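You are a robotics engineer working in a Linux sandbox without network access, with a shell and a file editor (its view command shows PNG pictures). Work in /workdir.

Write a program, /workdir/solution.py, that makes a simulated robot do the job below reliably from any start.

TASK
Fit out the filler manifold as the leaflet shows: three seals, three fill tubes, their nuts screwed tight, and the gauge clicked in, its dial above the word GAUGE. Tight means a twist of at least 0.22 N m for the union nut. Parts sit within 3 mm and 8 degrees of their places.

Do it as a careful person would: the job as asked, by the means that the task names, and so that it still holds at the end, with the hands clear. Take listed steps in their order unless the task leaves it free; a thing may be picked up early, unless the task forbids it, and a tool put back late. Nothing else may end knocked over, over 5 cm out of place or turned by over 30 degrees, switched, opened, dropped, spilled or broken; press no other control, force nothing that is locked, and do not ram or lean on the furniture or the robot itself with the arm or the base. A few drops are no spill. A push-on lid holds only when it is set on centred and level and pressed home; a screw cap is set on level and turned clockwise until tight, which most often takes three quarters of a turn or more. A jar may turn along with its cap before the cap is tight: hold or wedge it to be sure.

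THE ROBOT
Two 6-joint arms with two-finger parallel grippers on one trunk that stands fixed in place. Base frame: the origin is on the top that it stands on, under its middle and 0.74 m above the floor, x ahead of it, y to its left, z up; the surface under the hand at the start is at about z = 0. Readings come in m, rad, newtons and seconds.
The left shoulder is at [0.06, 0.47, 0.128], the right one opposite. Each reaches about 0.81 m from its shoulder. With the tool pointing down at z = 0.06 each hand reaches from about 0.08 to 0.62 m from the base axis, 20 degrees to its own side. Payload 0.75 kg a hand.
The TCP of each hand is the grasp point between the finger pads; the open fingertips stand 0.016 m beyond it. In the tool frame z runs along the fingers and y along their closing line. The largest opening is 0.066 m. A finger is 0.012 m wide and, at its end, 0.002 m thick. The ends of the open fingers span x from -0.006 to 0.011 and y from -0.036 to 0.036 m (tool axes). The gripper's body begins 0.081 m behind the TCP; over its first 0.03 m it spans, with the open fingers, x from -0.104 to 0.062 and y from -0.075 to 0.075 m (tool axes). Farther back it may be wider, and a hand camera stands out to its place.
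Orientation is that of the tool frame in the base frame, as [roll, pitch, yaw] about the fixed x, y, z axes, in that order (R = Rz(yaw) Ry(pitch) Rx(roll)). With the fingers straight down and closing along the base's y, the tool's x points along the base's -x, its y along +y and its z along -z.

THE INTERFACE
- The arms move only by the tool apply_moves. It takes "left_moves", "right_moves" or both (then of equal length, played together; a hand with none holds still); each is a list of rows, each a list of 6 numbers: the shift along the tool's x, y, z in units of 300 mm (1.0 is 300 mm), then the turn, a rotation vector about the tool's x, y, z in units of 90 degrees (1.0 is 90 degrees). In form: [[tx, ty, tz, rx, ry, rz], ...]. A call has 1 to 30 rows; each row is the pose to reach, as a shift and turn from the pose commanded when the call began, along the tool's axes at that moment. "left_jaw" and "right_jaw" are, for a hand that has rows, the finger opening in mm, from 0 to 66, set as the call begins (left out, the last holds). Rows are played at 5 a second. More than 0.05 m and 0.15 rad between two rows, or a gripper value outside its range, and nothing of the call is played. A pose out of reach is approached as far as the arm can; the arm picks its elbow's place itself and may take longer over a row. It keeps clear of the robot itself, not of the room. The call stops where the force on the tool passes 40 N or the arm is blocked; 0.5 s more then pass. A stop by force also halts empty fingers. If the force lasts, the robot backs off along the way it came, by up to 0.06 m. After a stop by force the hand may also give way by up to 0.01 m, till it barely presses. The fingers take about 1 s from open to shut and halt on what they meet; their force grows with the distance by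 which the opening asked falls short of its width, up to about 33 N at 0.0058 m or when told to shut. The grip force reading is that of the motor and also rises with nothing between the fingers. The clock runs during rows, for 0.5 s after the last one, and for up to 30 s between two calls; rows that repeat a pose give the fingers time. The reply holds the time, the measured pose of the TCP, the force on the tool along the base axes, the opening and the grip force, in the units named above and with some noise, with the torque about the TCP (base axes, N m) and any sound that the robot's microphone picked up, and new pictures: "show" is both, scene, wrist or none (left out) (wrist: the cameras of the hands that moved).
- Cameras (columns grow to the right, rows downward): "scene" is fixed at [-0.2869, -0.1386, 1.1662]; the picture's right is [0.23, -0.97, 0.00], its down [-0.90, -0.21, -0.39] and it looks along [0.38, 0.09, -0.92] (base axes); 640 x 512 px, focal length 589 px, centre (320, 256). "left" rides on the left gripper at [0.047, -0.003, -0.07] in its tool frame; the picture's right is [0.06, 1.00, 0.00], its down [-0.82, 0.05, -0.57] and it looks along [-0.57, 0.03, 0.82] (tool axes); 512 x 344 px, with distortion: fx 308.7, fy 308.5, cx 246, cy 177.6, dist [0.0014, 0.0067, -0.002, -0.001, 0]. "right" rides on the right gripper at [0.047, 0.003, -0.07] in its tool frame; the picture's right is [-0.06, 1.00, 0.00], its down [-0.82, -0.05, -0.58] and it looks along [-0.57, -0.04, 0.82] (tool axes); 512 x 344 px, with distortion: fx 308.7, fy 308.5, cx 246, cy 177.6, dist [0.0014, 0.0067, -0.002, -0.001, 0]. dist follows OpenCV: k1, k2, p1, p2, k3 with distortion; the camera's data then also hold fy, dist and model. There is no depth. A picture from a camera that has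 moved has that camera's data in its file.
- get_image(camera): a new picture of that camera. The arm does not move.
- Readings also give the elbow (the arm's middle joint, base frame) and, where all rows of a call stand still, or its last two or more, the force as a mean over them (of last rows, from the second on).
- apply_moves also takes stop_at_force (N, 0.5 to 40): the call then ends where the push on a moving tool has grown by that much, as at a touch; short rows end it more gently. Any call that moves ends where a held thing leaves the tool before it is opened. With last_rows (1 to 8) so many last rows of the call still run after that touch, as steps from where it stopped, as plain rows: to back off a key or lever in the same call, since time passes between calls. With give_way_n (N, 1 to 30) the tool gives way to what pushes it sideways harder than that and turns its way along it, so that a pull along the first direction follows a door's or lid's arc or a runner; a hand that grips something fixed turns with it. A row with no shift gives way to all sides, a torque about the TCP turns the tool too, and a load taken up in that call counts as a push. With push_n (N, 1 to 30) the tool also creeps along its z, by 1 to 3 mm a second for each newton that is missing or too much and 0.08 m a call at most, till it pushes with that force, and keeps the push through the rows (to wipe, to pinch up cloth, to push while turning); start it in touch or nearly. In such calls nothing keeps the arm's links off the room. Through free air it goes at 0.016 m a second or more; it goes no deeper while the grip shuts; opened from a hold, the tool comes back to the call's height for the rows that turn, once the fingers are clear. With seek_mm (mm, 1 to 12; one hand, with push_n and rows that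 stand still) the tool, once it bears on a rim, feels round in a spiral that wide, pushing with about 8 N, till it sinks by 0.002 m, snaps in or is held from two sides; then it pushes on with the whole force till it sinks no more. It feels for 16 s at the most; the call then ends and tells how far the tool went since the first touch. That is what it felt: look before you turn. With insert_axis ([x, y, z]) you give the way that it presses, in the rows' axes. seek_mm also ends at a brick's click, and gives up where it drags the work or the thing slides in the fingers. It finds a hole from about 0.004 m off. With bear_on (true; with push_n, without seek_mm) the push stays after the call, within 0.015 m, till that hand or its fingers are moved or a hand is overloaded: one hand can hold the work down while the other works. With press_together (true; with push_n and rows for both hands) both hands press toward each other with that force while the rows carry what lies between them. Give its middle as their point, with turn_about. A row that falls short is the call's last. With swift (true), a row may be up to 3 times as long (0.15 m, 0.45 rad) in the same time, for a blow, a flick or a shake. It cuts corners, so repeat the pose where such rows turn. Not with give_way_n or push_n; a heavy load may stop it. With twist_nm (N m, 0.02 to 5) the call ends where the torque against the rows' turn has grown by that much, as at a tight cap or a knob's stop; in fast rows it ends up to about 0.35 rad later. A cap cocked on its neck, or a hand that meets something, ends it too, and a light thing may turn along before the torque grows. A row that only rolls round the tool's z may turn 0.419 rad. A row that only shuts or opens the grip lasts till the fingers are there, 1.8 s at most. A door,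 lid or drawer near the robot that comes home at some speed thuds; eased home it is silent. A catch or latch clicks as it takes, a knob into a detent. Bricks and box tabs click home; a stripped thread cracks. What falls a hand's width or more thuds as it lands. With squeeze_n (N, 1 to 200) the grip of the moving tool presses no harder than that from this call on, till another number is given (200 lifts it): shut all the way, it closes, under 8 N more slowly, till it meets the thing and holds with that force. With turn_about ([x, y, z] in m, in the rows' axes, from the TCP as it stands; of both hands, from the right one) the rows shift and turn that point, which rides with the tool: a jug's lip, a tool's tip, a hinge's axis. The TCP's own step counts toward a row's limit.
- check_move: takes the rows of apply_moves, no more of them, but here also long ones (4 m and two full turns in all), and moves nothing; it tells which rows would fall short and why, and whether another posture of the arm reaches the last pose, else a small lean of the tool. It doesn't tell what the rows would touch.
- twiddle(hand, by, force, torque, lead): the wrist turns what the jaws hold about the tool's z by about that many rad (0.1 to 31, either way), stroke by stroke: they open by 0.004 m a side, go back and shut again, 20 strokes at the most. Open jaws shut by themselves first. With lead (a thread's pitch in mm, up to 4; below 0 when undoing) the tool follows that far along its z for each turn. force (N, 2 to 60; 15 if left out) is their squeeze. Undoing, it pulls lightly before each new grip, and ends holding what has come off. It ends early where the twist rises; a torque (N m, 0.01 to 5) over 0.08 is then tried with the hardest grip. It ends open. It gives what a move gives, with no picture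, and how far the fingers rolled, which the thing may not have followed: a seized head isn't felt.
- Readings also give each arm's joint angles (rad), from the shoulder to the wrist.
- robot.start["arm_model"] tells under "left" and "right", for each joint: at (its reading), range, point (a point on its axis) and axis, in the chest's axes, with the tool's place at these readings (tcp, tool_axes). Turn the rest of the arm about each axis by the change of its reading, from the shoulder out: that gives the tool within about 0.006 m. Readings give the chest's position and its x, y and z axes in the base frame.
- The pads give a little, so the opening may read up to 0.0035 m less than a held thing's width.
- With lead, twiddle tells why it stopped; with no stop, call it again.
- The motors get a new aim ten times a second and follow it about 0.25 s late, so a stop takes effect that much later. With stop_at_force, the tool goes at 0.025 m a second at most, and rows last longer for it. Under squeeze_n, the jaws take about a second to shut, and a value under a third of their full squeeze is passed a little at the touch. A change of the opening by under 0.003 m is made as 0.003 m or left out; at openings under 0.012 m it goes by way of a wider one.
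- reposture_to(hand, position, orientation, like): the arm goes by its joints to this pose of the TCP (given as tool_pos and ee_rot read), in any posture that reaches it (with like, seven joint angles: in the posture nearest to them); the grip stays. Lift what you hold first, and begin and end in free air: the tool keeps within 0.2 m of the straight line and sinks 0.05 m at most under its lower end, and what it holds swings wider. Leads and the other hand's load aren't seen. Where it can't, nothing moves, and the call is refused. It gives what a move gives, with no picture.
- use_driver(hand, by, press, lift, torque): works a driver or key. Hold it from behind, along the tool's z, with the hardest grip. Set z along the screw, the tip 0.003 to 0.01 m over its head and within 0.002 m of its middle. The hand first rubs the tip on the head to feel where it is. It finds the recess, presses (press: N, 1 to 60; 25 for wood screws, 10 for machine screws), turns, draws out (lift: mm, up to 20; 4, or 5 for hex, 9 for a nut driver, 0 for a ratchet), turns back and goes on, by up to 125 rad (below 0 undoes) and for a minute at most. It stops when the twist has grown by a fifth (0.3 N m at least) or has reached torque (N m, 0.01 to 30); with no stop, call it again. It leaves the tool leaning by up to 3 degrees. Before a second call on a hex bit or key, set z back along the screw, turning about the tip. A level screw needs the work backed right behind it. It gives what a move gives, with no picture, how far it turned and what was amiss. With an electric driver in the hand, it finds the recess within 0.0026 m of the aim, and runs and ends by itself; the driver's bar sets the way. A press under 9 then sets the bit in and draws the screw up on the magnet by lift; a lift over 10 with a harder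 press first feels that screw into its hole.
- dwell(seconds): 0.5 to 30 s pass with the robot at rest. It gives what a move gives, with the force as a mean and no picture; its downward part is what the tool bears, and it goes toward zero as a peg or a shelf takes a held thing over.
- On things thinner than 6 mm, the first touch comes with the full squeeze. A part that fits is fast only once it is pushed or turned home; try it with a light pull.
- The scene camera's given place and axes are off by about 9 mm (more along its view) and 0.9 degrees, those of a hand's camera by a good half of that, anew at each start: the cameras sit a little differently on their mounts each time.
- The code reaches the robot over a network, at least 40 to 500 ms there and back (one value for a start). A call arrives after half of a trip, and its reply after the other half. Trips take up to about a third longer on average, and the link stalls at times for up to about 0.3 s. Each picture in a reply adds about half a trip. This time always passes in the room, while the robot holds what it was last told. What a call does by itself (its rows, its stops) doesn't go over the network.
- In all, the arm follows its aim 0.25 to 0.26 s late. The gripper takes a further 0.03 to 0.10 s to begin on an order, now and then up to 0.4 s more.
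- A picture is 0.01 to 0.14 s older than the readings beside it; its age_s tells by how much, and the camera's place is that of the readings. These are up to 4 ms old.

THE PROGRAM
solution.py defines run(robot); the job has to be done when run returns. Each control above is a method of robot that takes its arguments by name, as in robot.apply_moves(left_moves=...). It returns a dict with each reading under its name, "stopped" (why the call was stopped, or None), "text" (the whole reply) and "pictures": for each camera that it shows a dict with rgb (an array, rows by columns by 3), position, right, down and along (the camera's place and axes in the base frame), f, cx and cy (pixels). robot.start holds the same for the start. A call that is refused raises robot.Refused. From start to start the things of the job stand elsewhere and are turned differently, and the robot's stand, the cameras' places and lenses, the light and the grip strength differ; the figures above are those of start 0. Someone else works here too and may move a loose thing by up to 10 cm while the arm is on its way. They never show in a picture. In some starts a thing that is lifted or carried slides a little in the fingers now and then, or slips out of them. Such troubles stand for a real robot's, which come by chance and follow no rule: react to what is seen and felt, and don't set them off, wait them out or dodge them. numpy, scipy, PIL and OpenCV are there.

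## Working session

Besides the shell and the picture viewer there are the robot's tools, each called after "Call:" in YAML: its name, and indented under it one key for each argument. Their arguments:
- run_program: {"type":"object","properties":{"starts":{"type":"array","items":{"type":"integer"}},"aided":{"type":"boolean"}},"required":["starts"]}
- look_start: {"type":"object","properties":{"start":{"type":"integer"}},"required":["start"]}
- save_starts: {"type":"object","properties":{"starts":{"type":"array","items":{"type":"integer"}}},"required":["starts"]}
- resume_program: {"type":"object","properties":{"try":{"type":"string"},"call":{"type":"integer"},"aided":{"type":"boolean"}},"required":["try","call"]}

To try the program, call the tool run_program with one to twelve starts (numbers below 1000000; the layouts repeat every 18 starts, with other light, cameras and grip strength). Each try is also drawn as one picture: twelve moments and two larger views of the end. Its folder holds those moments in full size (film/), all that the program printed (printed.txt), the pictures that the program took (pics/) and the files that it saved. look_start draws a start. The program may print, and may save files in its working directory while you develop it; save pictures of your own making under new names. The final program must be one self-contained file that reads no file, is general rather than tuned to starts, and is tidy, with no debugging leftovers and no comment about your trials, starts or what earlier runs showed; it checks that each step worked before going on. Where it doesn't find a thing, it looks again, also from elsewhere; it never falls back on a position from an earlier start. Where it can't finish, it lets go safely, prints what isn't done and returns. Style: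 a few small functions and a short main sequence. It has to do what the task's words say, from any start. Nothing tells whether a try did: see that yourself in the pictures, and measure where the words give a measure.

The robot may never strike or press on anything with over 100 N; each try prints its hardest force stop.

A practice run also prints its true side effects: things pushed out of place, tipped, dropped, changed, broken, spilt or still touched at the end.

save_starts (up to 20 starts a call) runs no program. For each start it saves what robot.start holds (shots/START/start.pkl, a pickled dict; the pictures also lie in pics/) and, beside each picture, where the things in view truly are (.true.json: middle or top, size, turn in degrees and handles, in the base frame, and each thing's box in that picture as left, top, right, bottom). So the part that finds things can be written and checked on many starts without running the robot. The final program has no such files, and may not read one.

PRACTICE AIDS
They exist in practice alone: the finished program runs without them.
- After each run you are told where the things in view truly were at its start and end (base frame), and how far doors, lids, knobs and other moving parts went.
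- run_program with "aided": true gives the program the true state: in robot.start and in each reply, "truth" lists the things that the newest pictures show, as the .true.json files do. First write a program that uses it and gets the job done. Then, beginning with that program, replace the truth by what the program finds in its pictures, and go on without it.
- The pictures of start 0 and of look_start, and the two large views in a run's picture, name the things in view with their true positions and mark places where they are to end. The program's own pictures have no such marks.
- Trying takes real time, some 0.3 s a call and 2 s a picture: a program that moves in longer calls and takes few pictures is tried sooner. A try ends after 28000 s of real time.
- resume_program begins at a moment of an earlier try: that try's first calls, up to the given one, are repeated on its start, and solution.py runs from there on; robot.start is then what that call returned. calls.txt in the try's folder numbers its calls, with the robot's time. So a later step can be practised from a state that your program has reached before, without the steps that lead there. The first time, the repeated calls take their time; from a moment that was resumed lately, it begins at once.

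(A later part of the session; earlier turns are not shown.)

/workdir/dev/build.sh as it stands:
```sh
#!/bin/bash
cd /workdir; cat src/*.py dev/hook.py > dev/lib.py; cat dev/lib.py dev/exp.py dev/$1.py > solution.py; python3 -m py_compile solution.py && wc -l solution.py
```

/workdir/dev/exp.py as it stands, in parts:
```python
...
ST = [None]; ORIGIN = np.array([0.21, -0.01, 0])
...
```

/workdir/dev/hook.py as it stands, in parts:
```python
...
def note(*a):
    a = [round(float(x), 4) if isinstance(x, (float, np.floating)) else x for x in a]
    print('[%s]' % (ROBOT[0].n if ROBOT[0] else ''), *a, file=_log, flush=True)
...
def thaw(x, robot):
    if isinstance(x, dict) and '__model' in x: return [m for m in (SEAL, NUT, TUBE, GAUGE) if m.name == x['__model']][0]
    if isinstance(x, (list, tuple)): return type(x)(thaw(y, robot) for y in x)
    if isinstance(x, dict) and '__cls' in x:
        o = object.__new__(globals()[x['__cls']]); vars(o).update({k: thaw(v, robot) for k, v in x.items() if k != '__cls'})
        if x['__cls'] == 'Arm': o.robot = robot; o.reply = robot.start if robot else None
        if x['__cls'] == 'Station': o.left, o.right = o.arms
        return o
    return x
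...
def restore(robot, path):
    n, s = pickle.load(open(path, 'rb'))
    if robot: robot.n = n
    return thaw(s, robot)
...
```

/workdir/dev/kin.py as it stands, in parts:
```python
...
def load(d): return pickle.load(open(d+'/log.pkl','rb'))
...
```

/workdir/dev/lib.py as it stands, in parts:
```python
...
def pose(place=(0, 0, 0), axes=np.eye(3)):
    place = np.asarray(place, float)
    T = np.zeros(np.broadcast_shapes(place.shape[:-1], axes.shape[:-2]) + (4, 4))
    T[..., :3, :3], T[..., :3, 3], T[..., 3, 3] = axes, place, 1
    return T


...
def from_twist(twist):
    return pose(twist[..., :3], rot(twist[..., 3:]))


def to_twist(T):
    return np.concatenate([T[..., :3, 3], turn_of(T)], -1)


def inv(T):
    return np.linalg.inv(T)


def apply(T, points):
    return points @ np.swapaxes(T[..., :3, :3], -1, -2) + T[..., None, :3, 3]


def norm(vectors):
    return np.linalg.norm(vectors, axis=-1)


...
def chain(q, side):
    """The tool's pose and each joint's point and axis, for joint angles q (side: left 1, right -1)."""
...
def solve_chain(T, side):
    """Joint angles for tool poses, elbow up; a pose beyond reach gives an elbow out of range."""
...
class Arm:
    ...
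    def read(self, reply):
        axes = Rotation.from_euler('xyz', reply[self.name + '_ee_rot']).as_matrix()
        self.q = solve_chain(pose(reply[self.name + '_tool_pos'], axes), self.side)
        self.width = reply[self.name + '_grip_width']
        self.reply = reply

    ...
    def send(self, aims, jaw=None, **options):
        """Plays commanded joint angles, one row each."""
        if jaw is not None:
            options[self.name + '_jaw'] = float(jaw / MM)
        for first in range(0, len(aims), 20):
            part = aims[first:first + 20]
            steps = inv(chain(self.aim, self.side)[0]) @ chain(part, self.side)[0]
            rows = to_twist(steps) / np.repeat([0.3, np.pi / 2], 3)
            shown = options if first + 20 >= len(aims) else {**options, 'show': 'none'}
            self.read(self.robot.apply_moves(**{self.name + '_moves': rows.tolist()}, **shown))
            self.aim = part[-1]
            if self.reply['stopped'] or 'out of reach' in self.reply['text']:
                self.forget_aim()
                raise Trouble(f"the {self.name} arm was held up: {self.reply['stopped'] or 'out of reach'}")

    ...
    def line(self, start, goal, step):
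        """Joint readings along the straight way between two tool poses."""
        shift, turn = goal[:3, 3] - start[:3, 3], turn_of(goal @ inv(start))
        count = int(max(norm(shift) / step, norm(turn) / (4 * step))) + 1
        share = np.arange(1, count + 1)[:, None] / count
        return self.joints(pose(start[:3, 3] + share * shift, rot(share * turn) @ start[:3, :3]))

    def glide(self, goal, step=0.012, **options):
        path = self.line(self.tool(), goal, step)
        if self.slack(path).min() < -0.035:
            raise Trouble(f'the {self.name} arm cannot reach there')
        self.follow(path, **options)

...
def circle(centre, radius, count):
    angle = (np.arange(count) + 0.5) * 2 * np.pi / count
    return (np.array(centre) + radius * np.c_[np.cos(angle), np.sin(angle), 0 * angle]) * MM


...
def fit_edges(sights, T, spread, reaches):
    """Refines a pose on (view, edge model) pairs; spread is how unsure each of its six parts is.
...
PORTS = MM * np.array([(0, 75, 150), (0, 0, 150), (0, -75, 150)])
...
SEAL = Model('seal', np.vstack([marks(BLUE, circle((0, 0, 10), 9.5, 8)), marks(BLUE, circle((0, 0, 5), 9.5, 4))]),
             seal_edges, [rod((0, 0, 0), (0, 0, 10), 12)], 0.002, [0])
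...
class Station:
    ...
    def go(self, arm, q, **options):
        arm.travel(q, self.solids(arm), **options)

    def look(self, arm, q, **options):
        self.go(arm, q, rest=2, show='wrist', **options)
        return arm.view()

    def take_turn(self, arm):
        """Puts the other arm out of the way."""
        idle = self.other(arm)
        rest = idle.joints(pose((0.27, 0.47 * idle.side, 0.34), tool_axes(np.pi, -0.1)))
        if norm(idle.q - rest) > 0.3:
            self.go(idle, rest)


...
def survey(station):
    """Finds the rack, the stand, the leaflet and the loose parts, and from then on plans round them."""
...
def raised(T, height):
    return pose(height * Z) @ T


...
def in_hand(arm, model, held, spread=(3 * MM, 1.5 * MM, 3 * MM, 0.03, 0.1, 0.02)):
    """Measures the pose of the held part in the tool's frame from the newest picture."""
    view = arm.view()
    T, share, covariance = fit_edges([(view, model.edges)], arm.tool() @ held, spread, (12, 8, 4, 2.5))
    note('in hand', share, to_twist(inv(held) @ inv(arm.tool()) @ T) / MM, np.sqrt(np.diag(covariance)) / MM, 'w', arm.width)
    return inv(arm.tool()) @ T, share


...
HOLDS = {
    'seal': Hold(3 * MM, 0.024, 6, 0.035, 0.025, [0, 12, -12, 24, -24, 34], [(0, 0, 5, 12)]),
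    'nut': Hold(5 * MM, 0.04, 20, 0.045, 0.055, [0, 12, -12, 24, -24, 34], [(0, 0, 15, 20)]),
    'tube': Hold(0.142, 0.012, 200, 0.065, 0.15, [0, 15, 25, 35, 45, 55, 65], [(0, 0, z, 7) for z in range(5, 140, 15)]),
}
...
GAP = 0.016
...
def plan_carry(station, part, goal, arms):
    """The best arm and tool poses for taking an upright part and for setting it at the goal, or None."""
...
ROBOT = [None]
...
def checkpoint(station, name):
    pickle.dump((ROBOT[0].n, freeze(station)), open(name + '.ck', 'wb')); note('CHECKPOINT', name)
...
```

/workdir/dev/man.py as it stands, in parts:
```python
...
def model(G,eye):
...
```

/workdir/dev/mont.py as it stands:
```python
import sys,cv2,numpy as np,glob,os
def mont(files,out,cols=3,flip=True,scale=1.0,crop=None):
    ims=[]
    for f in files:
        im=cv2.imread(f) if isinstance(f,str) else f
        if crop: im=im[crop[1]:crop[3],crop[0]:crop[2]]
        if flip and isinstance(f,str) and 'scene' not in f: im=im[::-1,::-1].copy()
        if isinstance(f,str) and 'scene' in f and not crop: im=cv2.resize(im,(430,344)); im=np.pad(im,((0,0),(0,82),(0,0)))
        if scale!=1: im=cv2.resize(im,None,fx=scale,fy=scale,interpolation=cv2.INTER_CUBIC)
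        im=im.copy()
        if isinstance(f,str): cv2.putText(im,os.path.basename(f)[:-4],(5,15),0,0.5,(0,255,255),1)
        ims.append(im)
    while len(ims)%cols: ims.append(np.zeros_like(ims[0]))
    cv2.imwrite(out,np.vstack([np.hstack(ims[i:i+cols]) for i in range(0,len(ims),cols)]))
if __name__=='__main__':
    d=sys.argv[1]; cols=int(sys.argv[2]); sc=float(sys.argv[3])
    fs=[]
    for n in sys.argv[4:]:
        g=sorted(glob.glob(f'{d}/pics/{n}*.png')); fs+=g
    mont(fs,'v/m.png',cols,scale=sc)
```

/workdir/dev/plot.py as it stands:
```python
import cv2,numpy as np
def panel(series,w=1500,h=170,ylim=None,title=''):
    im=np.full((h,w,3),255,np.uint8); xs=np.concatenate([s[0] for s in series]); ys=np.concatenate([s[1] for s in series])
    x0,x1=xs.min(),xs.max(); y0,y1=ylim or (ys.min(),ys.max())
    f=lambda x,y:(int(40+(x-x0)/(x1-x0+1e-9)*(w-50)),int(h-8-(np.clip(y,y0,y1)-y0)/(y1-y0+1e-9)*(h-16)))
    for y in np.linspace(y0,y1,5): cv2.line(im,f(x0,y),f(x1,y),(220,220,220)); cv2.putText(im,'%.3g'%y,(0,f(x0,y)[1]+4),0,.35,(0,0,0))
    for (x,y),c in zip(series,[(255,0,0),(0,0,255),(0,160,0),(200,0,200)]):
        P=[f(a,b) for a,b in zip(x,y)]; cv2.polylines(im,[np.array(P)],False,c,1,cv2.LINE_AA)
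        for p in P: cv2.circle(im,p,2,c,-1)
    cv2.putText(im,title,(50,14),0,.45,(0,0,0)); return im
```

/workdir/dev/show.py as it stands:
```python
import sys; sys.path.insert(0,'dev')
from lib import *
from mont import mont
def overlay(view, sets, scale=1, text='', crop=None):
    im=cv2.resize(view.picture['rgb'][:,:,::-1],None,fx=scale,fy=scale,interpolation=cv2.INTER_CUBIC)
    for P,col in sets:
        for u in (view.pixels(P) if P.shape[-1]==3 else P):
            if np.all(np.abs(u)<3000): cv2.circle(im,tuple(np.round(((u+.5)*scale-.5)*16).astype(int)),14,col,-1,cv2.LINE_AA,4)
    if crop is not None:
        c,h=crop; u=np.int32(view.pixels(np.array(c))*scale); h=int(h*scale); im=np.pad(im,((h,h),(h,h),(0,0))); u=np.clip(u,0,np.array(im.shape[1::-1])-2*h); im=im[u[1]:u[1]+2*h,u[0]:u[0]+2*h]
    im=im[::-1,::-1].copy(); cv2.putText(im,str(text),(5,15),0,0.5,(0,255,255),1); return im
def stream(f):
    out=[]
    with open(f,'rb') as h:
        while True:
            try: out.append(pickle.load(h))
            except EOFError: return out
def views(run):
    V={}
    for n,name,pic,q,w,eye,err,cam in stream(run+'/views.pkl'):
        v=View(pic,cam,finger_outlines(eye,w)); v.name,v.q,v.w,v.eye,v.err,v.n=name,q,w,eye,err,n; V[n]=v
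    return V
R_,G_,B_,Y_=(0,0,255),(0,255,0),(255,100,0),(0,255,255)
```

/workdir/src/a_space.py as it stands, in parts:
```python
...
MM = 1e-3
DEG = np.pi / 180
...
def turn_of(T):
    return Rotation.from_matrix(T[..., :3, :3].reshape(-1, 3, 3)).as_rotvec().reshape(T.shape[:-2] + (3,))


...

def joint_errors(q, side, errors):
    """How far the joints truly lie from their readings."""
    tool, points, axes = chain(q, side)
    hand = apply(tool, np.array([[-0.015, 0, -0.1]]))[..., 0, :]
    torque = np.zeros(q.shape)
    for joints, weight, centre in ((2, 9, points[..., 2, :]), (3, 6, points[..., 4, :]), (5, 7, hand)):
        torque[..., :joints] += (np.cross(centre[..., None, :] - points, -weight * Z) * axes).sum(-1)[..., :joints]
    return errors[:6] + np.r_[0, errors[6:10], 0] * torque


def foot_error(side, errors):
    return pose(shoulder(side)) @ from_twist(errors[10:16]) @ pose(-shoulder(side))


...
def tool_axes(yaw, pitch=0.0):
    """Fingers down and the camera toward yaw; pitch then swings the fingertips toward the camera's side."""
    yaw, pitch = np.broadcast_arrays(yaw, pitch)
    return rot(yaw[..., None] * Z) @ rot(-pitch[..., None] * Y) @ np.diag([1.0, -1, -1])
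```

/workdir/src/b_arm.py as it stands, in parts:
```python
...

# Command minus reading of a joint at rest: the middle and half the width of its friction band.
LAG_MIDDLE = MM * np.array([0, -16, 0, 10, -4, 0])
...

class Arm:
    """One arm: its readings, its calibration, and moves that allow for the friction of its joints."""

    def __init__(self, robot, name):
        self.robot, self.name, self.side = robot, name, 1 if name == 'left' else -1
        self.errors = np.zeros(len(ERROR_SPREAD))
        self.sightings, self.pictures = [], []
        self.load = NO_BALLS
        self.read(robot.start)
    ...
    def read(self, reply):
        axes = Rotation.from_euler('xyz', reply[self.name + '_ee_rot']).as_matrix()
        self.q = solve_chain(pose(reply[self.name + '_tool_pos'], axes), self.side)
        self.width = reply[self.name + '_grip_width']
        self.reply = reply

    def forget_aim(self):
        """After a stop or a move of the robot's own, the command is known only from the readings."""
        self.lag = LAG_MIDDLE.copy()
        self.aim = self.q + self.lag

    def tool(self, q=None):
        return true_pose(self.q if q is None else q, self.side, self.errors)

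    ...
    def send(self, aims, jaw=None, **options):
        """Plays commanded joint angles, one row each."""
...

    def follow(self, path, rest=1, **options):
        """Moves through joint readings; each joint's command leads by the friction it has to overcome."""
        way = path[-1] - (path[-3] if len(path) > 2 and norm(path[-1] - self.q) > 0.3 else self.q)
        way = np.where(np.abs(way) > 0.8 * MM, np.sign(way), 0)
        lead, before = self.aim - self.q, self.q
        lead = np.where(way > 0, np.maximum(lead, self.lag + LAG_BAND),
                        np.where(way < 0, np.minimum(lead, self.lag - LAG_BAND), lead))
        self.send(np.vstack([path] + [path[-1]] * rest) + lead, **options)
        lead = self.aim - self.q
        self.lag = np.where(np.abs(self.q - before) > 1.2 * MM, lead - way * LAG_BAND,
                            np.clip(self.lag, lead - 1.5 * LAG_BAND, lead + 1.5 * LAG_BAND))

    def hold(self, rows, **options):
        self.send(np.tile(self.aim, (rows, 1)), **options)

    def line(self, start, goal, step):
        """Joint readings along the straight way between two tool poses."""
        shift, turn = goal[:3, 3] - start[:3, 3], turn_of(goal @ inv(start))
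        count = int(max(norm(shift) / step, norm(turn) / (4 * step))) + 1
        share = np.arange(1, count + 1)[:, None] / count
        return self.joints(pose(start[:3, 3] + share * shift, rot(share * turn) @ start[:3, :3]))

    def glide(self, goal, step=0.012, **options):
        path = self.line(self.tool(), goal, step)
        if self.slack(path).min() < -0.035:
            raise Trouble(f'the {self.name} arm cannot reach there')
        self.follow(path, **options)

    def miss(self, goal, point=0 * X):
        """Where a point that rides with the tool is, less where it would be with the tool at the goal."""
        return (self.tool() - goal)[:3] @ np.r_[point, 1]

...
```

View /workdir/v/m.png

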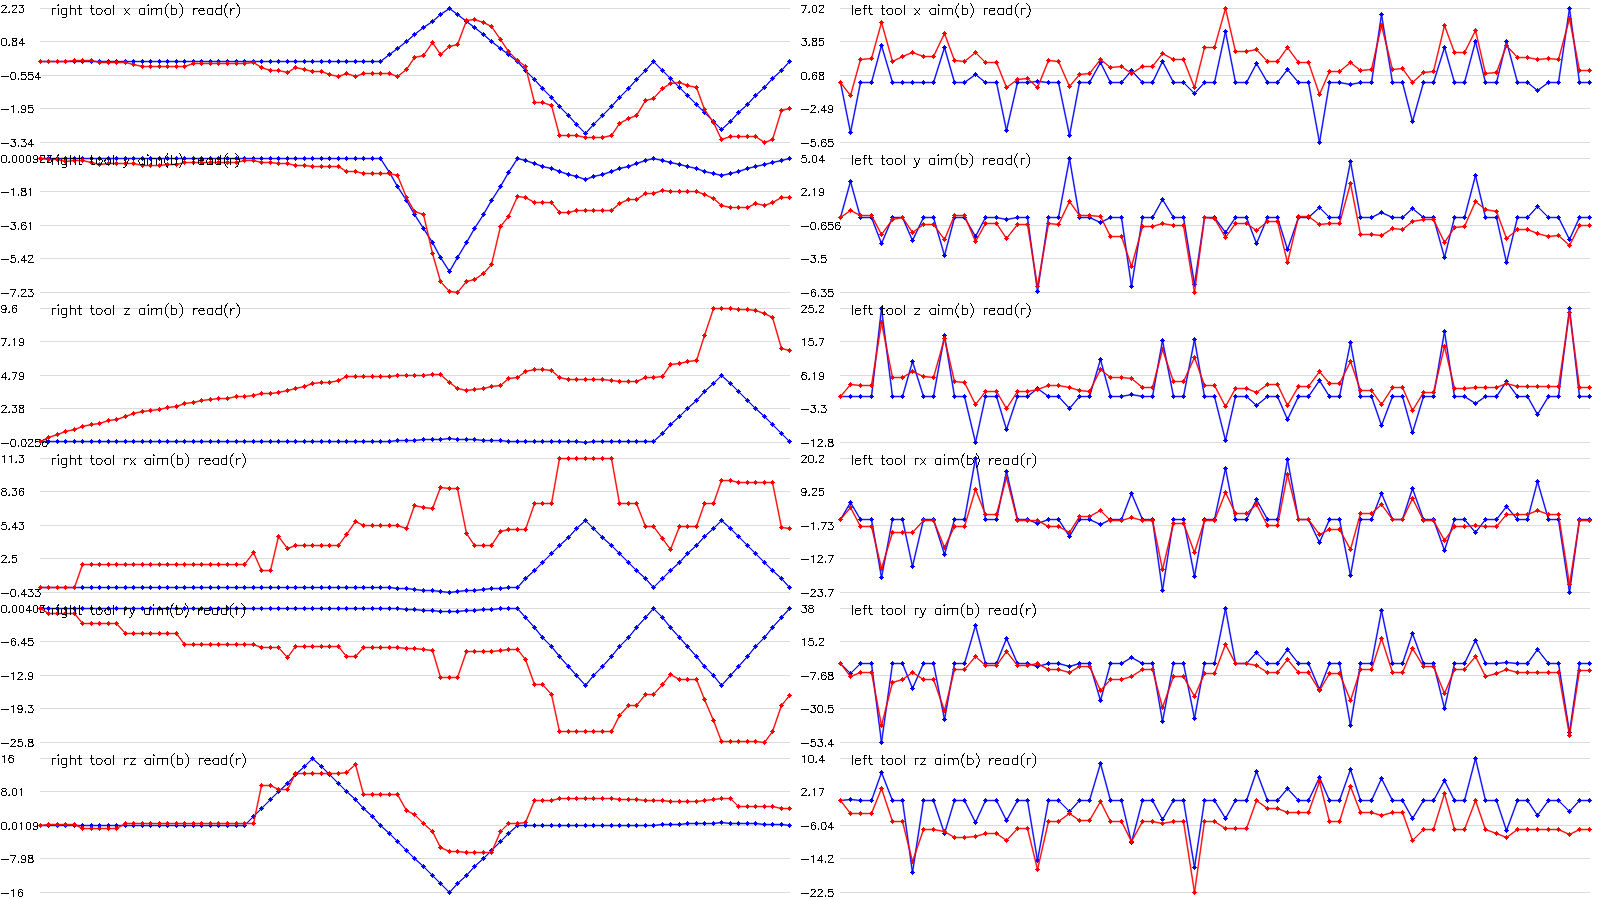

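```bash
cd /workdir && cat > dev/t13.py <<'EOF'
import sys,pickle; sys.path.insert(0,'dev')
from plot import *
from show import *
run=sys.argv[1]
D=pickle.load(open(run+'/sysid.pkl','rb')); C={c[3]['t']:c[3] for c in stream(run+'/calls.pkl')}
cols=[]
for name,side in (('right',-1),('left',1)):
    d=[x for x in D if x[0]==name]
    aim=np.array([x[3] for x in d]); q=np.array([x[4] for x in d]); n=np.arange(len(d))
    F=np.array([C[x[2]][name+'_ft_force'] for x in d]); M=np.array([C[x[2]][name+'_wrist_torque'] for x in d])
    T,P,A=chain(q,side)
    tau=(np.cross(A,T[:,None,:3,3]-P)*F[:,None]).sum(-1)+(A*M[:,None]).sum(-1)
    lag=aim-q
    print(name,[np.polyfit(lag[:,j],tau[:,j],1).round(2).tolist() for j in range(6)], tau.std(0))
    cols.append(np.vstack([panel([(n,-tau[:,j]),(n,(lag[:,j]-lag[:,j].mean())*tau[:,j].std()/lag[:,j].std()-tau[:,j].mean())],w=800,h=150,title=f'{name} j{j+1} -tau(b) lag(r)') for j in range(6)]))
cv2.imwrite('v/m.png',np.hstack(cols))
EOF
python3 dev/t13.py runs/013_start0
```

```text
right [[-42.65, 0.38], [-123.85, -2.38], [-115.79, -1.88], [-31.33, 0.05], [2.13, -0.21], [-2.21, 0.02]] [0.23  1.482 1.239 0.152 0.601 0.023]
left [[-22.24, 0.2], [-132.22, -1.79], [-168.41, -3.06], [-17.84, -0.08], [-70.19, 0.04], [-2.14, 0.01]] [0.226 1.581 1.726 0.159 0.993 0.026]
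```

View /workdir/v/m.png

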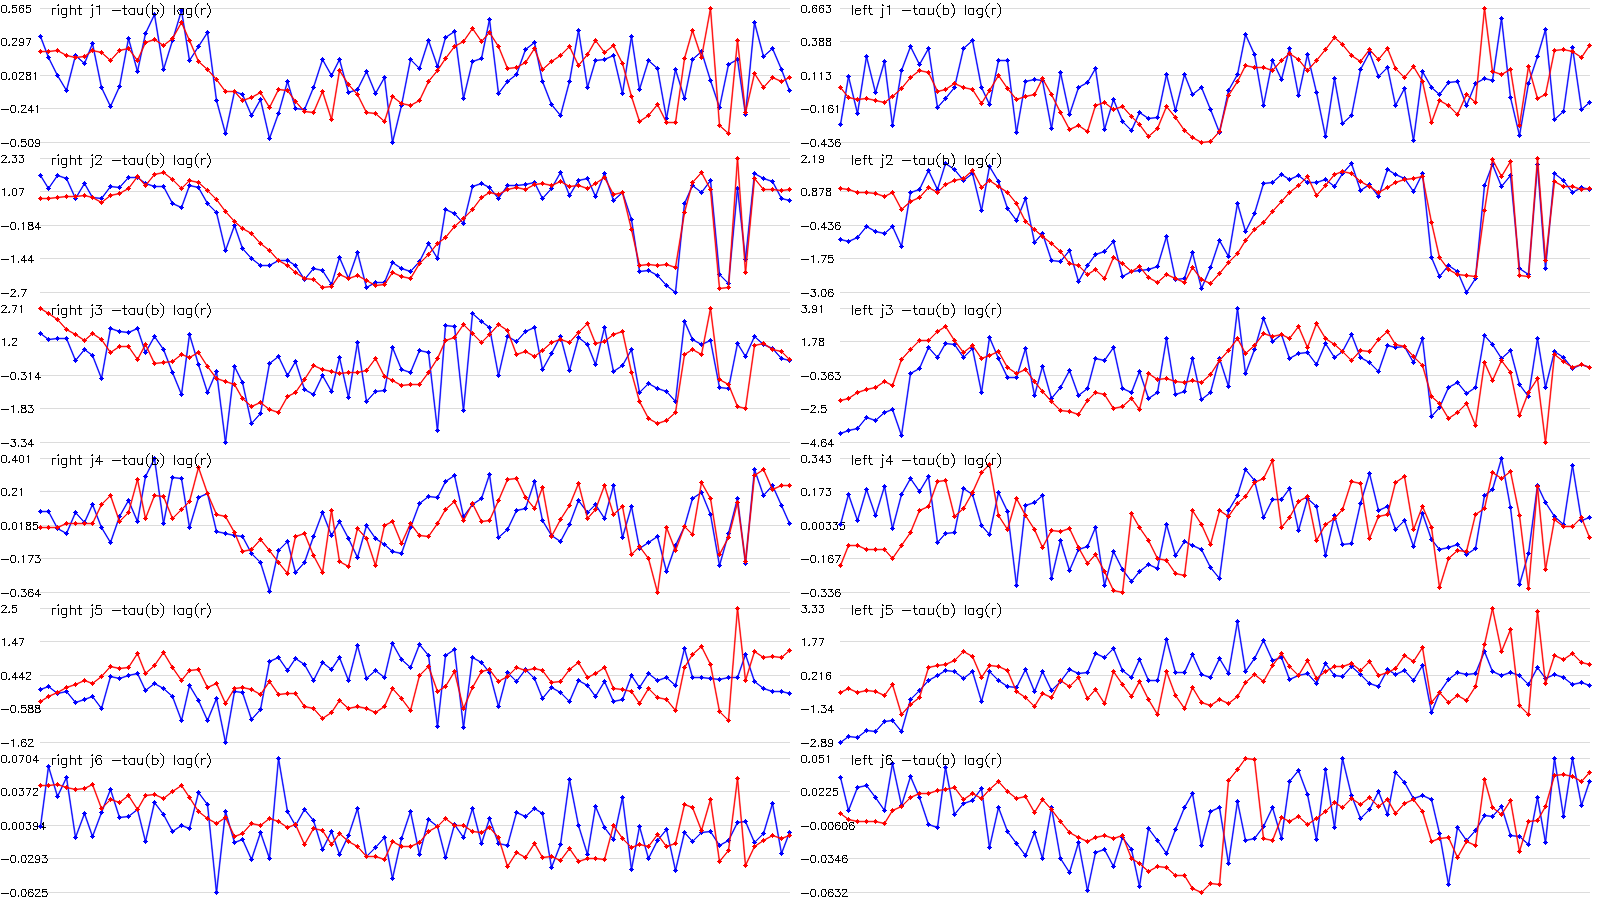

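```bash
cd /workdir && ls runs; cat > dev/t14.py <<'EOF'
import sys,pickle,glob; sys.path.insert(0,'dev')
from show import *
from plot import panel
sets=[]
for run in sys.argv[1:]:
    C=stream(run+'/calls.pkl')
    for name,side in (('right',-1),('left',1)):
        S=np.eye(4); rows=[]
        for n,fn,kw,r in C:
            if name+'_moves' not in kw: continue
            if r['stopped'] or 'out of reach' in r['text']: break
            tw=from_twist(np.array(kw[name+'_moves'])*np.repeat([0.3,np.pi/2],3)); path=S@tw; S=path[-1]
            T=pose(r[name+'_tool_pos'],Rotation.from_euler('xyz',r[name+'_ee_rot']).as_matrix())
            if len(path)>8 and norm(to_twist(inv(path[0])@S))>0.1: rows.append((S,path[-6],solve_chain(T,side),T))
        if len(rows)>5:
            S,P,q,T=map(np.array,zip(*rows)); sets.append((side,S,P,q,T[0]@inv(S[0]),run,name))
def torques(q,side):
    tool,points,axes=chain(q,side); out=[]
    hand=apply(tool,np.array([[-0.015,0,-0.1]]))[...,0,:]
    for joints,weight,centre in ((2,9,points[...,2,:]),(3,6,points[...,4,:]),(5,7,hand)):
        t=(np.cross(centre[...,None,:]-points,-weight*Z)*axes).sum(-1); t[...,joints:]=0; out.append(t)
    return sum(out)
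def res(x,full=False):
    s,b,bl=x[:6]*1e-3,x[6:12]*1e-3,x[12:18]*1e-3; out=[]; extra=[]
    for i,(side,S,P,q,C0,_,_) in enumerate(sets):
        C=C0@from_twist(x[18+6*i:24+6*i]*1e-3)
        aim=solve_chain(C@S,side); d=aim-solve_chain(C@P,side); way=np.clip(d/0.02,-1,1); tau=torques(q,side)
        out.append(((aim-q)-(-s*tau+way*(b+bl*abs(tau))))*1e3); extra.append((tau,way,(aim-q)*1e3,q))
    if full: return out,extra
    return np.r_[np.concatenate(out).ravel(),x[:18]*0.01]
r=least_squares(res,np.zeros(18+6*len(sets)),loss='soft_l1',f_scale=3)
print('sag',r.x[:6],'band',r.x[6:12],'bandload',r.x[12:18])
out,extra=res(r.x,True)
for s,o in zip(sets,out): print(s[5:],len(o),o.std(0).round(1),o.mean(0).round(1))
tau,way,lag,q=[np.concatenate(a) for a in zip(*extra)]
ims=[]
for j in range(6):
    im=np.full((330,500,3),255,np.uint8); t=tau[:,j] if j in(1,2,3,4) else q[:,j]
    for a,b,w in zip(t,lag[:,j],way[:,j]): cv2.circle(im,(int(10+480*(a-t.min())/np.ptp(t)),int(165-b*3)),3,(255,0,0) if w>0.9 else (0,0,255) if w<-0.9 else (0,200,0),-1)
    cv2.line(im,(0,165),(500,165),(0,0,0)); cv2.putText(im,f'j{j+1} {t.min():.2f}..{t.max():.2f}  y +-55',(5,15),0,.5,(0,0,0)); ims.append(im)
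cv2.imwrite('v/m.png',np.vstack([np.hstack(ims[:3]),np.hstack(ims[3:])]))
EOF
python3 dev/t14.py $(ls -d runs/00[89]* runs/01[01]* | while read d; do [ -f $d/calls.pkl ] && echo $d; done)
```

```text
002_start13
003_start0
004_start0
004_start6
004_start7
007_start0
008_start9
009_start0
009_start13
009_start5
009_start9
010_start0
010_start13
010_start9
011_start0
011_start9
012_start0
013_start0
014_start0
sag [ 0.     2.517  2.261 12.984  1.946 -0.   ] band [ 2.149  3.804 17.707  2.645  4.124  2.742] bandload [-0.     1.471 -2.26   1.508 -0.016 -0.   ]
('runs/010_start0', 'right') 13 [2.8 2.3 3.4 2.4 3.3 2.6] [-0.2  0.3 -0.2 -0.6 -1.9  0.3]
('runs/010_start0', 'left') 12 [2.2 4.3 8.1 2.9 5.3 3.7] [ 0.1  0.8  0.5 -0.5 -0.9  0.4]
('runs/010_start13', 'right') 12 [2.4 2.8 6.1 2.6 5.  3.4] [ 0.1 -1.4  0.4  0.9  0.3  1.2]
('runs/010_start13', 'left') 15 [3.8 3.6 8.  1.6 5.9 4.1] [-0.1  0.4 -0.   0.3  1.8  0.5]
('runs/010_start9', 'right') 13 [2.3 2.8 2.6 3.1 3.  3.5] [ 0.2 -0.5  0.   0.1 -1.2 -0.1]
('runs/010_start9', 'left') 13 [2.5 3.  3.6 1.7 2.8 3.2] [-0.1  0.2  1.5  0.1  1.5  0. ]
('runs/011_start0', 'right') 21 [2.2 3.5 4.8 2.7 3.9 2.5] [-0.3 -0.1 -0.4  0.  -0.6  1.1]
('runs/011_start0', 'left') 16 [1.7 2.5 4.6 2.2 3.9 2.7] [-0.   0.4  0.2 -0.4  0.1 -1. ]
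('runs/011_start9', 'right') 17 [2.1 2.1 3.2 2.4 3.2 2.9] [-0.  -0.9  0.1 -0.3  0.3  0.5]
('runs/011_start9', 'left') 8 [1.6 5.1 7.3 2.4 5.9 2.9] [ 0.  -0.2 -1.6  0.3 -1.2  0.7]
```

View /workdir/v/m.png

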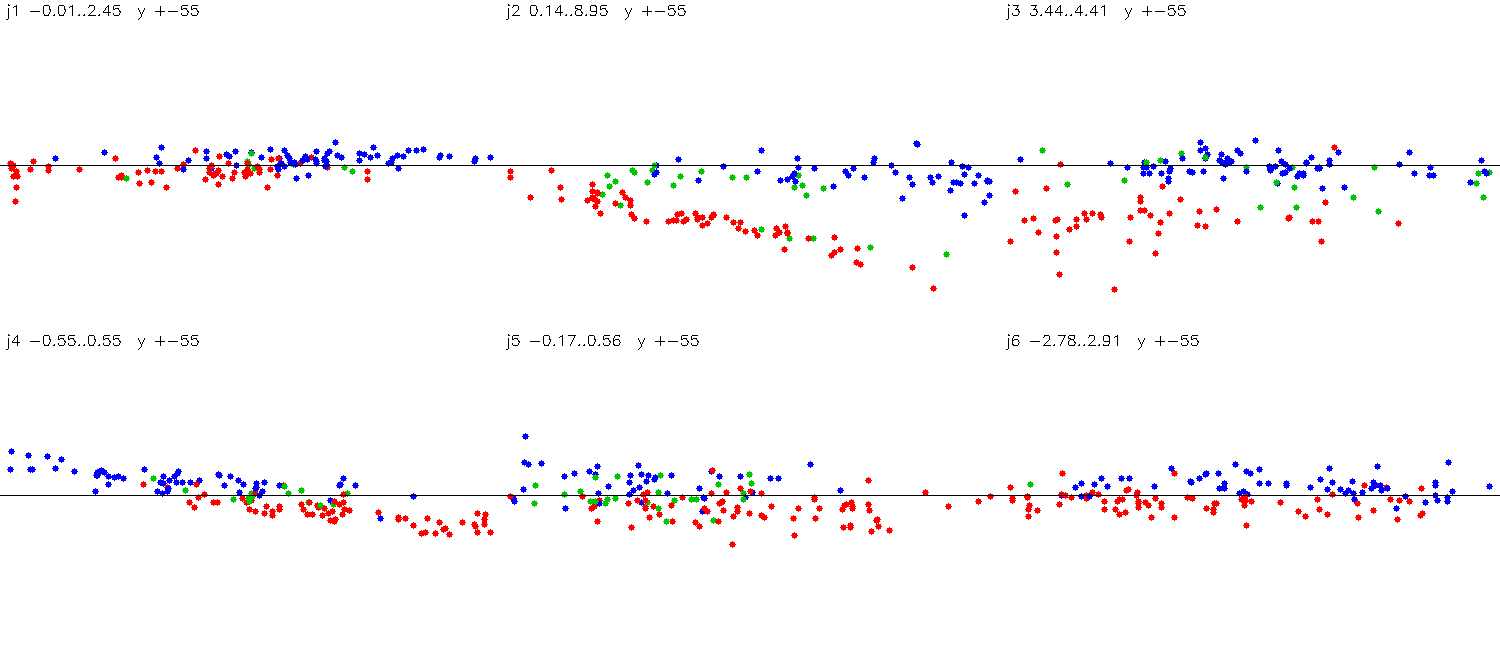

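```bash
cd /workdir && python3 - <<'EOF'
import re
a=open('src/a_space.py').read()
old=a[a.index('def joint_errors'):a.index('def foot_error')]
new='''def gravity_torque(q, side):
    tool, points, axes = chain(q, side)
    hand = apply(tool, np.array([[-0.015, 0, -0.1]]))[..., 0, :]
    torque = np.zeros(q.shape)
    for joints, weight, centre in ((2, 9, points[..., 2, :]), (3, 6, points[..., 4, :]), (5, 7, hand)):
        torque[..., :joints] += (np.cross(centre[..., None, :] - points, -weight * Z) * axes).sum(-1)[..., :joints]
    return torque


def joint_errors(q, side, errors):
    """How far the joints truly lie from their readings."""
    return errors[:6] + np.r_[0, errors[6:10], 0] * gravity_torque(q, side)


'''
open('src/a_space.py','w').write(a.replace(old,new))
b=open('src/b_arm.py').read()
old=b[b.index('# Command minus reading'):b.index('class Arm')]
new='''# How far a joint trails its command: by gravity (per N m), by friction, and by friction that grows with gravity.
SAG = MM * np.array([0, 2.5, 2.3, 13, 2, 0])
FRICTION = MM * np.array([2.2, 3.8, 8, 2.8, 3.5, 2.7])
LOADED_FRICTION = MM * np.array([0, 1.5, 0, 0, 0, 0])


'''
b=b.replace(old,new)
old=b[b.index('    def forget_aim'):b.index('    def tool(')]
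new='''    def lag(self, q, way):
        """Command minus reading of joints at q that last moved this way (from -1 to 1)."""
        torque = gravity_torque(q, self.side)
        return way * (FRICTION + LOADED_FRICTION * np.abs(torque)) - SAG * torque

    def forget_aim(self):
        """After a stop or a move of the robot's own, the command is known only from the readings."""
        self.way = np.zeros(6)
        self.aim = self.q + self.lag(self.q, self.way)

'''
b=b.replace(old,new)
old=b[b.index('    def follow'):b.index('    def hold(')]
new='''    def follow(self, path, rest=1, **options):
        """Moves through joint readings; each joint's command leads by the lag that it has to overcome."""
        ways, way, before = [], self.way, self.q
        for q in path:
            step = q - before
            turned = np.clip(way + step / (1.5 * MM), -1, 1)
            way = np.where(way * step < 0, np.where(np.abs(step) < 8 * MM, np.clip(turned, -0.6, 0.6), turned), turned)
            way, before = np.where(np.abs(step) < 0.3 * MM, ways[-1] if ways else self.way, way), q
            ways.append(way)
        aims = path + self.lag(path, np.array(ways))
        self.send(np.vstack([aims] + [aims[-1]] * rest), **options)
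        self.way = way
        self.aim = self.q + self.lag(self.q, way)

    def jacobian(self, point):
        _, points, axes = chain(self.q + self.errors[:6], self.side)
        return np.hstack([np.cross(axes, apply(self.tool(), point[None]) - points), axes]).T

    def nudge(self, goal, point=0 * X, **options):
        """A fine move of a point that rides with the tool; it spares the heavy joints from turning back."""
        weights = np.array([1, 1, 0.3, 0.04, 0.04, 0.02])
        wanted = weights * np.r_[-self.miss(goal, point), turn_of(goal @ inv(self.tool()))]
        slopes = weights[:, None] * self.jacobian(point)
        damping = np.full(6, 0.02)
        for _ in range(3):
            step = np.linalg.solve(slopes.T @ slopes + np.diag(damping ** 2), slopes.T @ wanted)
            damping[(step * self.way < 0) & (np.abs(step) < MM * np.array([0, 8, 12, 0, 0, 0]))] = 1
        self.follow((self.q + step)[None], **options)

'''
b=b.replace(old,new)
open('src/b_arm.py','w').write(b)
EOF
cat > dev/x3.py <<'EOF'
@harness
def run(robot):
    ST[0] = st = restore(robot, '../011_start0/survey.ck')
    st.parts = [p for p in st.parts if p.pose[1, 3] < 0.5]
    out = []
    P = apply(st.manifold, PORTS) + 0.04 * Z
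    for arm, spots in ((st.right, [(P[2], 90, 0), (P[1], 60, 15), ((0.3, -0.15, 0.05), 30, 0), ((0.15, -0.28, 0.07), 150, 0)]), (st.left, [(P[0], -90, 0), (P[2], -70, 45), ((0.3, 0.15, 0.05), -30, 0)])):
        arm.forget_aim()
        st.take_turn(arm)
        for spot, yaw, pitch in spots:
          T = pose(spot, tool_axes(yaw * DEG, pitch * DEG))
          for mode in ('glide', 'nudge'):
            st.go(arm, arm.joints(raised(T, 0.03)))
            rows = [arm.miss(raised(T, 0.03))]
            for h in (0.015, 0.008, 0.004, 0.004, 0.004, 0.004, 0.0, 0.0):
                (arm.glide if mode == 'glide' or h > 0.01 else arm.nudge)(raised(T, h)); rows.append(arm.miss(raised(T, h)))
            rows = np.array(rows) / MM
            note(arm.name, mode, 'xy', norm(rows[:, :2]).round(1), 'z', rows[:, 2].round(1), 'tilt', norm(turn_of(T @ inv(arm.tool()))) / DEG)
EOF
sed -i "s/if x\['__cls'\] == 'Arm': o.robot = robot; o.reply = robot.start if robot else None/if x['__cls'] == 'Arm': o.robot = robot; o.reply = robot.start if robot else None; vars(o).pop('lag', 0); hasattr(o, 'way') or o.forget_aim()/" dev/hook.py
dev/build.sh x3
```

```text
1168 solution.py
```

Call:
resume_program:
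  try: "011_start0"
  call: 54

```text
start 0: the program ran to its end; ended at 398 s after 132 calls; force stops 0; side effects: none; picture: runs/015_start0/film.png
truly, at the start (base frame, m): tube seal middle [0.374, -0.033, 0.005], turned 160.0 degrees; fill tube middle [0.135, 0.26, 0.089], turned -90.0 degrees; tube seal middle [0.085, -0.097, 0.005], turned 148.0 degrees; fill tube middle [0.2, 0.26, 0.089], turned -90.0 degrees; tube seal middle [0.102, -0.197, 0.005], turned 59.0 degrees; fill tube middle [0.265, 0.26, 0.089], turned -90.0 degrees; union nut middle [0.091, -0.31, 0.012], turned -39.0 degrees; union nut middle [0.201, -0.285, 0.012], turned -139.0 degrees; union nut middle [0.015, -0.246, 0.012], turned 47.0 degrees; pressure gauge middle [0.275, -0.48, 0.012], turned 135.0 degrees; leaflet middle [0.462, -0.394, 0.133], turned -89.0 degrees
truly, at the end (base frame, m): tube seal middle [0.374, -0.033, 0.005], turned 160.0 degrees; fill tube middle [0.135, 0.26, 0.089], turned -90.0 degrees; tube seal middle [0.085, -0.097, 0.005], turned 148.0 degrees; fill tube middle [0.2, 0.26, 0.089], turned -90.0 degrees; tube seal middle [0.102, -0.197, 0.005], turned 59.0 degrees; fill tube middle [0.265, 0.26, 0.089], turned -90.0 degrees; union nut middle [0.091, -0.31, 0.012], turned -39.0 degrees; union nut middle [0.201, -0.285, 0.012], turned -139.0 degrees; union nut middle [0.015, -0.246, 0.012], turned 47.0 degrees; pressure gauge middle [0.275, -0.48, 0.012], turned 135.0 degrees; leaflet middle [0.462, -0.394, 0.133], turned -89.0 degrees
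```

```bash
cd /workdir && cat runs/015_start0/notes.txt
```

```text
[63] right glide xy [3.  2.2 1.6 0.8 0.7 1.3 1.  0.9 1.7] z [-4.3  5.4 -0.5 -1.1  0.2  0.9 -1.3 -1.8 -0.6] tilt 0.4407
[72] right nudge xy [1.2 1.1 0.3 0.8 0.5 0.2 0.1 0.2 0.7] z [ 1.8  0.2  2.3  1.8 -1.4 -1.7 -1.9  1.   0.9] tilt 0.4877
[83] right glide xy [0.5 1.5 0.7 1.  0.8 0.5 0.8 0.5 0.3] z [ 0.3 -0.3 -1.   0.5 -0.5 -1.   1.5 -2.6 -0.2] tilt 0.3505
[92] right nudge xy [1.1 1.3 0.6 1.8 0.5 1.4 1.7 0.5 0.4] z [ 5.2  0.1  2.4 -1.2 -1.9 -2.1 -2.6  2.1  2. ] tilt 0.6058
[101] right glide xy [1.3 0.7 1.1 0.5 0.3 1.3 0.5 2.2 0.5] z [-0.4 -0.3 -0.9  0.4 -0.8 -1.  -0.2  3.8 -2.6] tilt 0.4731
[110] right nudge xy [1.4 0.5 0.4 0.3 0.5 0.6 0.6 0.2 2.1] z [ 1.7 -1.2  0.8  0.3 -0.2 -1.3 -1.4  1.  -0.5] tilt 0.3818
[120] right glide xy [2.  2.2 0.1 1.1 0.3 1.  1.2 0.6 0.7] z [ 0.5  0.  -0.4  0.3 -0.1  0.1  0.   0.1 -0.9] tilt 0.3777
[129] right nudge xy [0.7 0.1 1.1 0.8 0.7 0.4 0.4 0.7 1.2] z [ 0.5 -0.2  0.2 -0.6 -1.  -0.9 -1.   1.2 -0.3] tilt 0.2711
[139] left glide xy [1.9 0.5 0.4 0.7 0.6 0.4 0.8 0.2 1.5] z [ 2.6  1.2 -2.9  1.1 -0.7 -0.6 -0.1  2.5  1.3] tilt 0.2902
[148] left nudge xy [1.4 1.1 0.9 0.8 1.5 0.2 0.3 1.8 1.5] z [-1.2  1.1  0.2  1.5  1.   1.1  1.2 -4.1  1.5] tilt 0.1024
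[159] left glide xy [0.7 0.9 0.5 0.6 0.2 1.7 1.4 0.7 1.3] z [-0.6  1.5 -0.6  0.3 -2.1  3.4  1.  -2.3 -1.6] tilt 0.6399
[168] left nudge xy [0.1 1.1 0.6 0.4 0.8 0.8 1.1 0.8 0.9] z [ 3.5 -1.9 -0.3  1.2 -1.3 -2.  -0.9  1.7 -2.1] tilt 0.3579
[177] left glide xy [3.1 1.1 1.1 0.4 1.9 0.3 1.8 0.6 0.5] z [ 2.7  0.1  0.2 -0.6 -0.8 -0.5  3.6  0.3  0.1] tilt 0.2462
[186] left nudge xy [0.9 1.3 0.4 0.5 0.5 0.6 0.7 1.  1. ] z [-1.4 -2.   0.7  1.   0.4 -0.2 -1.1  0.5 -0.4] tilt 0.1148
[186] real 181.31 cpu 1.2318
```

```bash
cd /workdir && cat > dev/x3.py <<'EOF'
@harness
def run(robot):
    ST[0] = st = restore(robot, '../011_start0/survey.ck')
    st.parts = [p for p in st.parts if p.pose[1, 3] < 0.5]
    P = apply(st.manifold, PORTS) + 0.06 * Z
    arm = st.right
    st.take_turn(arm)
    st.go(arm, arm.joints(pose(P[2], tool_axes(90 * DEG, 0))))
    arm.hold(20)
    for size, rows, opt in ((0.1, 1, {}), (0.4, 1, {}), (1, 1, {}), (3, 1, {}), (3, 5, {}), (3, 15, {}), (-3, 1, dict(stop_at_force=30)), (-10, 1, {})):
        d = []
        for k in range(10):
            q = arm.q
            arm.send(arm.aim + np.outer(np.arange(1, rows + 1) / rows, [size * MM, 0, 0, 0, 0, 0]), **opt)
            d.append((arm.q - q) / MM)
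        d = np.array(d)
        note(size, rows, opt, 'mean', d.mean(0).round(1), 'std', d.std(0).round(1), 'j6', d[:, 5].round(0))
EOF
dev/build.sh x3
```

```text
1167 solution.py
```

Call:
resume_program:
  try: "011_start0"
  call: 54

```text
start 0: the program ran to its end; ended at 323 s after 82 calls; force stops 0; side effects: none; picture: runs/016_start0/film.png
truly, at the start (base frame, m): tube seal middle [0.374, -0.033, 0.005], turned 160.0 degrees; fill tube middle [0.135, 0.26, 0.089], turned -90.0 degrees; tube seal middle [0.085, -0.097, 0.005], turned 148.0 degrees; fill tube middle [0.2, 0.26, 0.089], turned -90.0 degrees; tube seal middle [0.102, -0.197, 0.005], turned 59.0 degrees; fill tube middle [0.265, 0.26, 0.089], turned -90.0 degrees; union nut middle [0.091, -0.31, 0.012], turned -39.0 degrees; union nut middle [0.201, -0.285, 0.012], turned -139.0 degrees; union nut middle [0.015, -0.246, 0.012], turned 47.0 degrees; pressure gauge middle [0.275, -0.48, 0.012], turned 135.0 degrees; leaflet middle [0.462, -0.394, 0.133], turned -89.0 degrees
truly, at the end (base frame, m): fill tube middle [0.135, 0.26, 0.089], turned -90.0 degrees; tube seal middle [0.085, -0.097, 0.005], turned 148.0 degrees; fill tube middle [0.2, 0.26, 0.089], turned -90.0 degrees; tube seal middle [0.102, -0.197, 0.005], turned 59.0 degrees; fill tube middle [0.265, 0.26, 0.089], turned -90.0 degrees; union nut middle [0.091, -0.31, 0.012], turned -39.0 degrees; union nut middle [0.201, -0.285, 0.012], turned -139.0 degrees; union nut middle [0.015, -0.246, 0.012], turned 47.0 degrees; pressure gauge middle [0.275, -0.48, 0.012], turned 135.0 degrees; leaflet middle [0.462, -0.394, 0.133], turned -89.0 degrees
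```

```bash
cd /workdir && cat runs/016_start0/notes.txt
```

```text
[66] 0.1 1 {} mean [0.1 0.1 0.2 0.1 0.1 0.3] std [0.3 0.6 0.7 0.7 0.8 0.6] j6 [ 0. -0. -1.  0.  2.  1. -0.  0. -0.  0.]
[76] 0.4 1 {} mean [ 0.2  0.1  0.1  0.2 -0.   0.2] std [0.6 0.4 0.7 0.7 0.8 0.8] j6 [-0.  1. -0. -2.  1.  0.  0.  1. -0.  0.]
[86] 1 1 {} mean [ 1.   0.1  0.1 -0.  -0.1  0.2] std [0.7 0.7 1.1 0.1 0.6 1.2] j6 [ 1.  2.  1. -3.  0. -0.  0.  1.  0. -0.]
[96] 3 1 {} mean [ 2.9 -0.2  0.1  0.  -0.  -0.1] std [1.3 1.1 1.5 0.8 2.9 0.9] j6 [ 0.  2.  1. -0. -1.  0. -1. -0. -0. -1.]
[106] 3 5 {} mean [ 3.5  0.4 -0.8 -0.4  0.3  0.2] std [0.8 1.4 2.2 1.4 2.9 1.4] j6 [ 1.  0. -0.  3. -1.  0. -1.  2. -2.  0.]
[116] 3 15 {} mean [ 2.9  0.2 -0.2  0.  -0.   0.1] std [2.6 0.7 1.2 0.5 1.4 2.9] j6 [ 5. -7.  1.  1.  0. -1.  2.  0. -2.  2.]
[126] -3 1 {'stop_at_force': 30} mean [-2.5  0.2 -0.1  0.   0.3  0. ] std [2.1 0.5 0.7 0.8 1.4 1.2] j6 [ 0. -2. -0. -0.  0. -1. -0.  0.  3. -0.]
[136] -10 1 {} mean [-9.7  0.4 -0.2  0.2 -0.6 -0.3] std [2.4 0.4 1.3 1.3 2.2 1.3] j6 [-1. -2.  1. -1. -1. -1.  2.  1. -1.  0.]
[136] real 120.6829 cpu 0.7741
```

```bash
cd /workdir && cat > dev/exp.py <<'EOF'
def log(arm, tag, goal=None, point=0 * X):
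    r = arm.reply; h = arm.name
    note(tag, 'miss', (apply(inv(ST[0].manifold) @ arm.tool(), point[None])[0] if goal is None else arm.miss(goal, point)) / MM, 'turn', '' if goal is None else (turn_of(arm.tool() @ inv(goal)) / DEG).round(1), 'lag', ((arm.aim - arm.q) / MM).round(0), 'F', r.get(h + '_mean force', r[h + '_ft_force']), 'w', arm.width, r[h + '_grip_force'], 't', r['t'])
def truth(name):
    return [(np.round((np.array(t['centre']) - ORIGIN) / MM).astype(int).tolist(), t['tilt'], t['yaw']) for t in ROBOT[0].truth if t['name'] == name]
ST = [None]; ORIGIN = np.array([0.21, -0.01, 0])
def raw(arm, rows, **options):
    arm.read(arm.robot.apply_moves(**{arm.name + '_moves': np.array(rows, float).tolist()}, **options))
def down_axis(arm):
    d = (inv(chain(arm.q, arm.side)[0]) @ chain(arm.joints(raised(arm.tool(), -0.005)), arm.side)[0])[:3, 3]
    return (d / norm(d)).tolist()
def fine(arm, goal, point=0 * X, within=0.5 * MM, tries=8):
    for k in range(tries):
        arm.nudge(goal, point)
        if norm(arm.miss(goal, point) * [1, 1, 0.3]) < within: break
    log(arm, 'fine %d' % k, goal, point)
def xpick(st, part, goal, arms=None):
    hold = HOLDS[part.model.name]
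    arm, take, put = plan_carry(st, part, goal, arms or st.arms)
    st.take_turn(arm)
    grip = inv(pose(part.pose[:3, 3])) @ take
    view = st.look(arm, arm.joints(raised(take, 0.035)), jaw=hold.width + GAP)
    T, share, cov = fit_edges([(view, part.model.edges)], pose(part.pose[:3, 3]), [4 * MM, 4 * MM, 1.5 * MM, 0.005, 0.005, 1e-3], (14, 8, 4, 2.5))
    note('refit', share, (T[:3, 3] - part.pose[:3, 3]) / MM, np.sqrt(np.diag(cov)) / MM)
    part.pose = pose(T[:3, 3] * [1, 1, 0] + part.pose[2, 3] * Z); take = part.pose @ grip
    for h in (0.015, 0.006):
        arm.glide(raised(take, h))
    fine(arm, take, within=0.7 * MM)
    arm.hold(8, jaw=0, squeeze_n=hold.squeeze); log(arm, 'shut', take)
    held = inv(arm.tool()) @ part.pose
    arm.glide(raised(take, hold.rise), rest=2, show='wrist'); log(arm, 'lift', raised(take, hold.rise))
    return arm, held, put @ inv(grip)
EOF
cat > dev/x2.py <<'EOF'
@harness
def run(robot):
    ST[0] = st = restore(robot, '../011_start0/survey.ck')
    st.parts = [p for p in st.parts if p.pose[1, 3] < 0.5]
    seals = sorted([p for p in st.parts if p.model is SEAL], key=lambda p: p.pose[1, 3])
    for part, port, off in zip(seals, apply(st.manifold, PORTS)[::-1], ((0, 0, 0), (2, 0, 0), (0, 2.5, 0))):
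        hold = HOLDS['seal']
        arm, held, goal = xpick(st, part, port)
        held, share = in_hand(arm, SEAL, held)
        st.parts.remove(part)
        put = goal @ inv(held)
        st.look(arm, arm.joints(raised(put, 0.025)))
        held, share = in_hand(arm, SEAL, held); put = goal @ inv(held)
        arm.glide(raised(put, 0.01))
        fine(arm, pose(np.array(off) * MM) @ raised(put, 0.003), held[:3, 3])
        raw(arm, np.zeros((2, 6)), push_n=12, seek_mm=4, insert_axis=down_axis(arm), show='wrist'); log(arm, 'seek', put, held[:3, 3])
        in_hand(arm, SEAL, held)
        arm.hold(3); log(arm, 'hold', put, held[:3, 3])
        arm.hold(5, jaw=0.034); log(arm, 'open', put, held[:3, 3])
        arm.forget_aim()
        arm.glide(raised(put, 0.03), rest=2, show='wrist'); view = arm.view(); log(arm, 'up', raised(put, 0.03))
        T, share, cov = fit_edges([(view, SEAL.edges)], goal, [3 * MM] * 3 + [0.05, 0.05, 1e-3], (12, 8, 4, 2.5))
        note('seal', share, to_twist(inv(pose(port)) @ T) / MM, truth('tube seal'))
    checkpoint(st, 'seals')
EOF
dev/build.sh x2
```

```text
1184 solution.py
```

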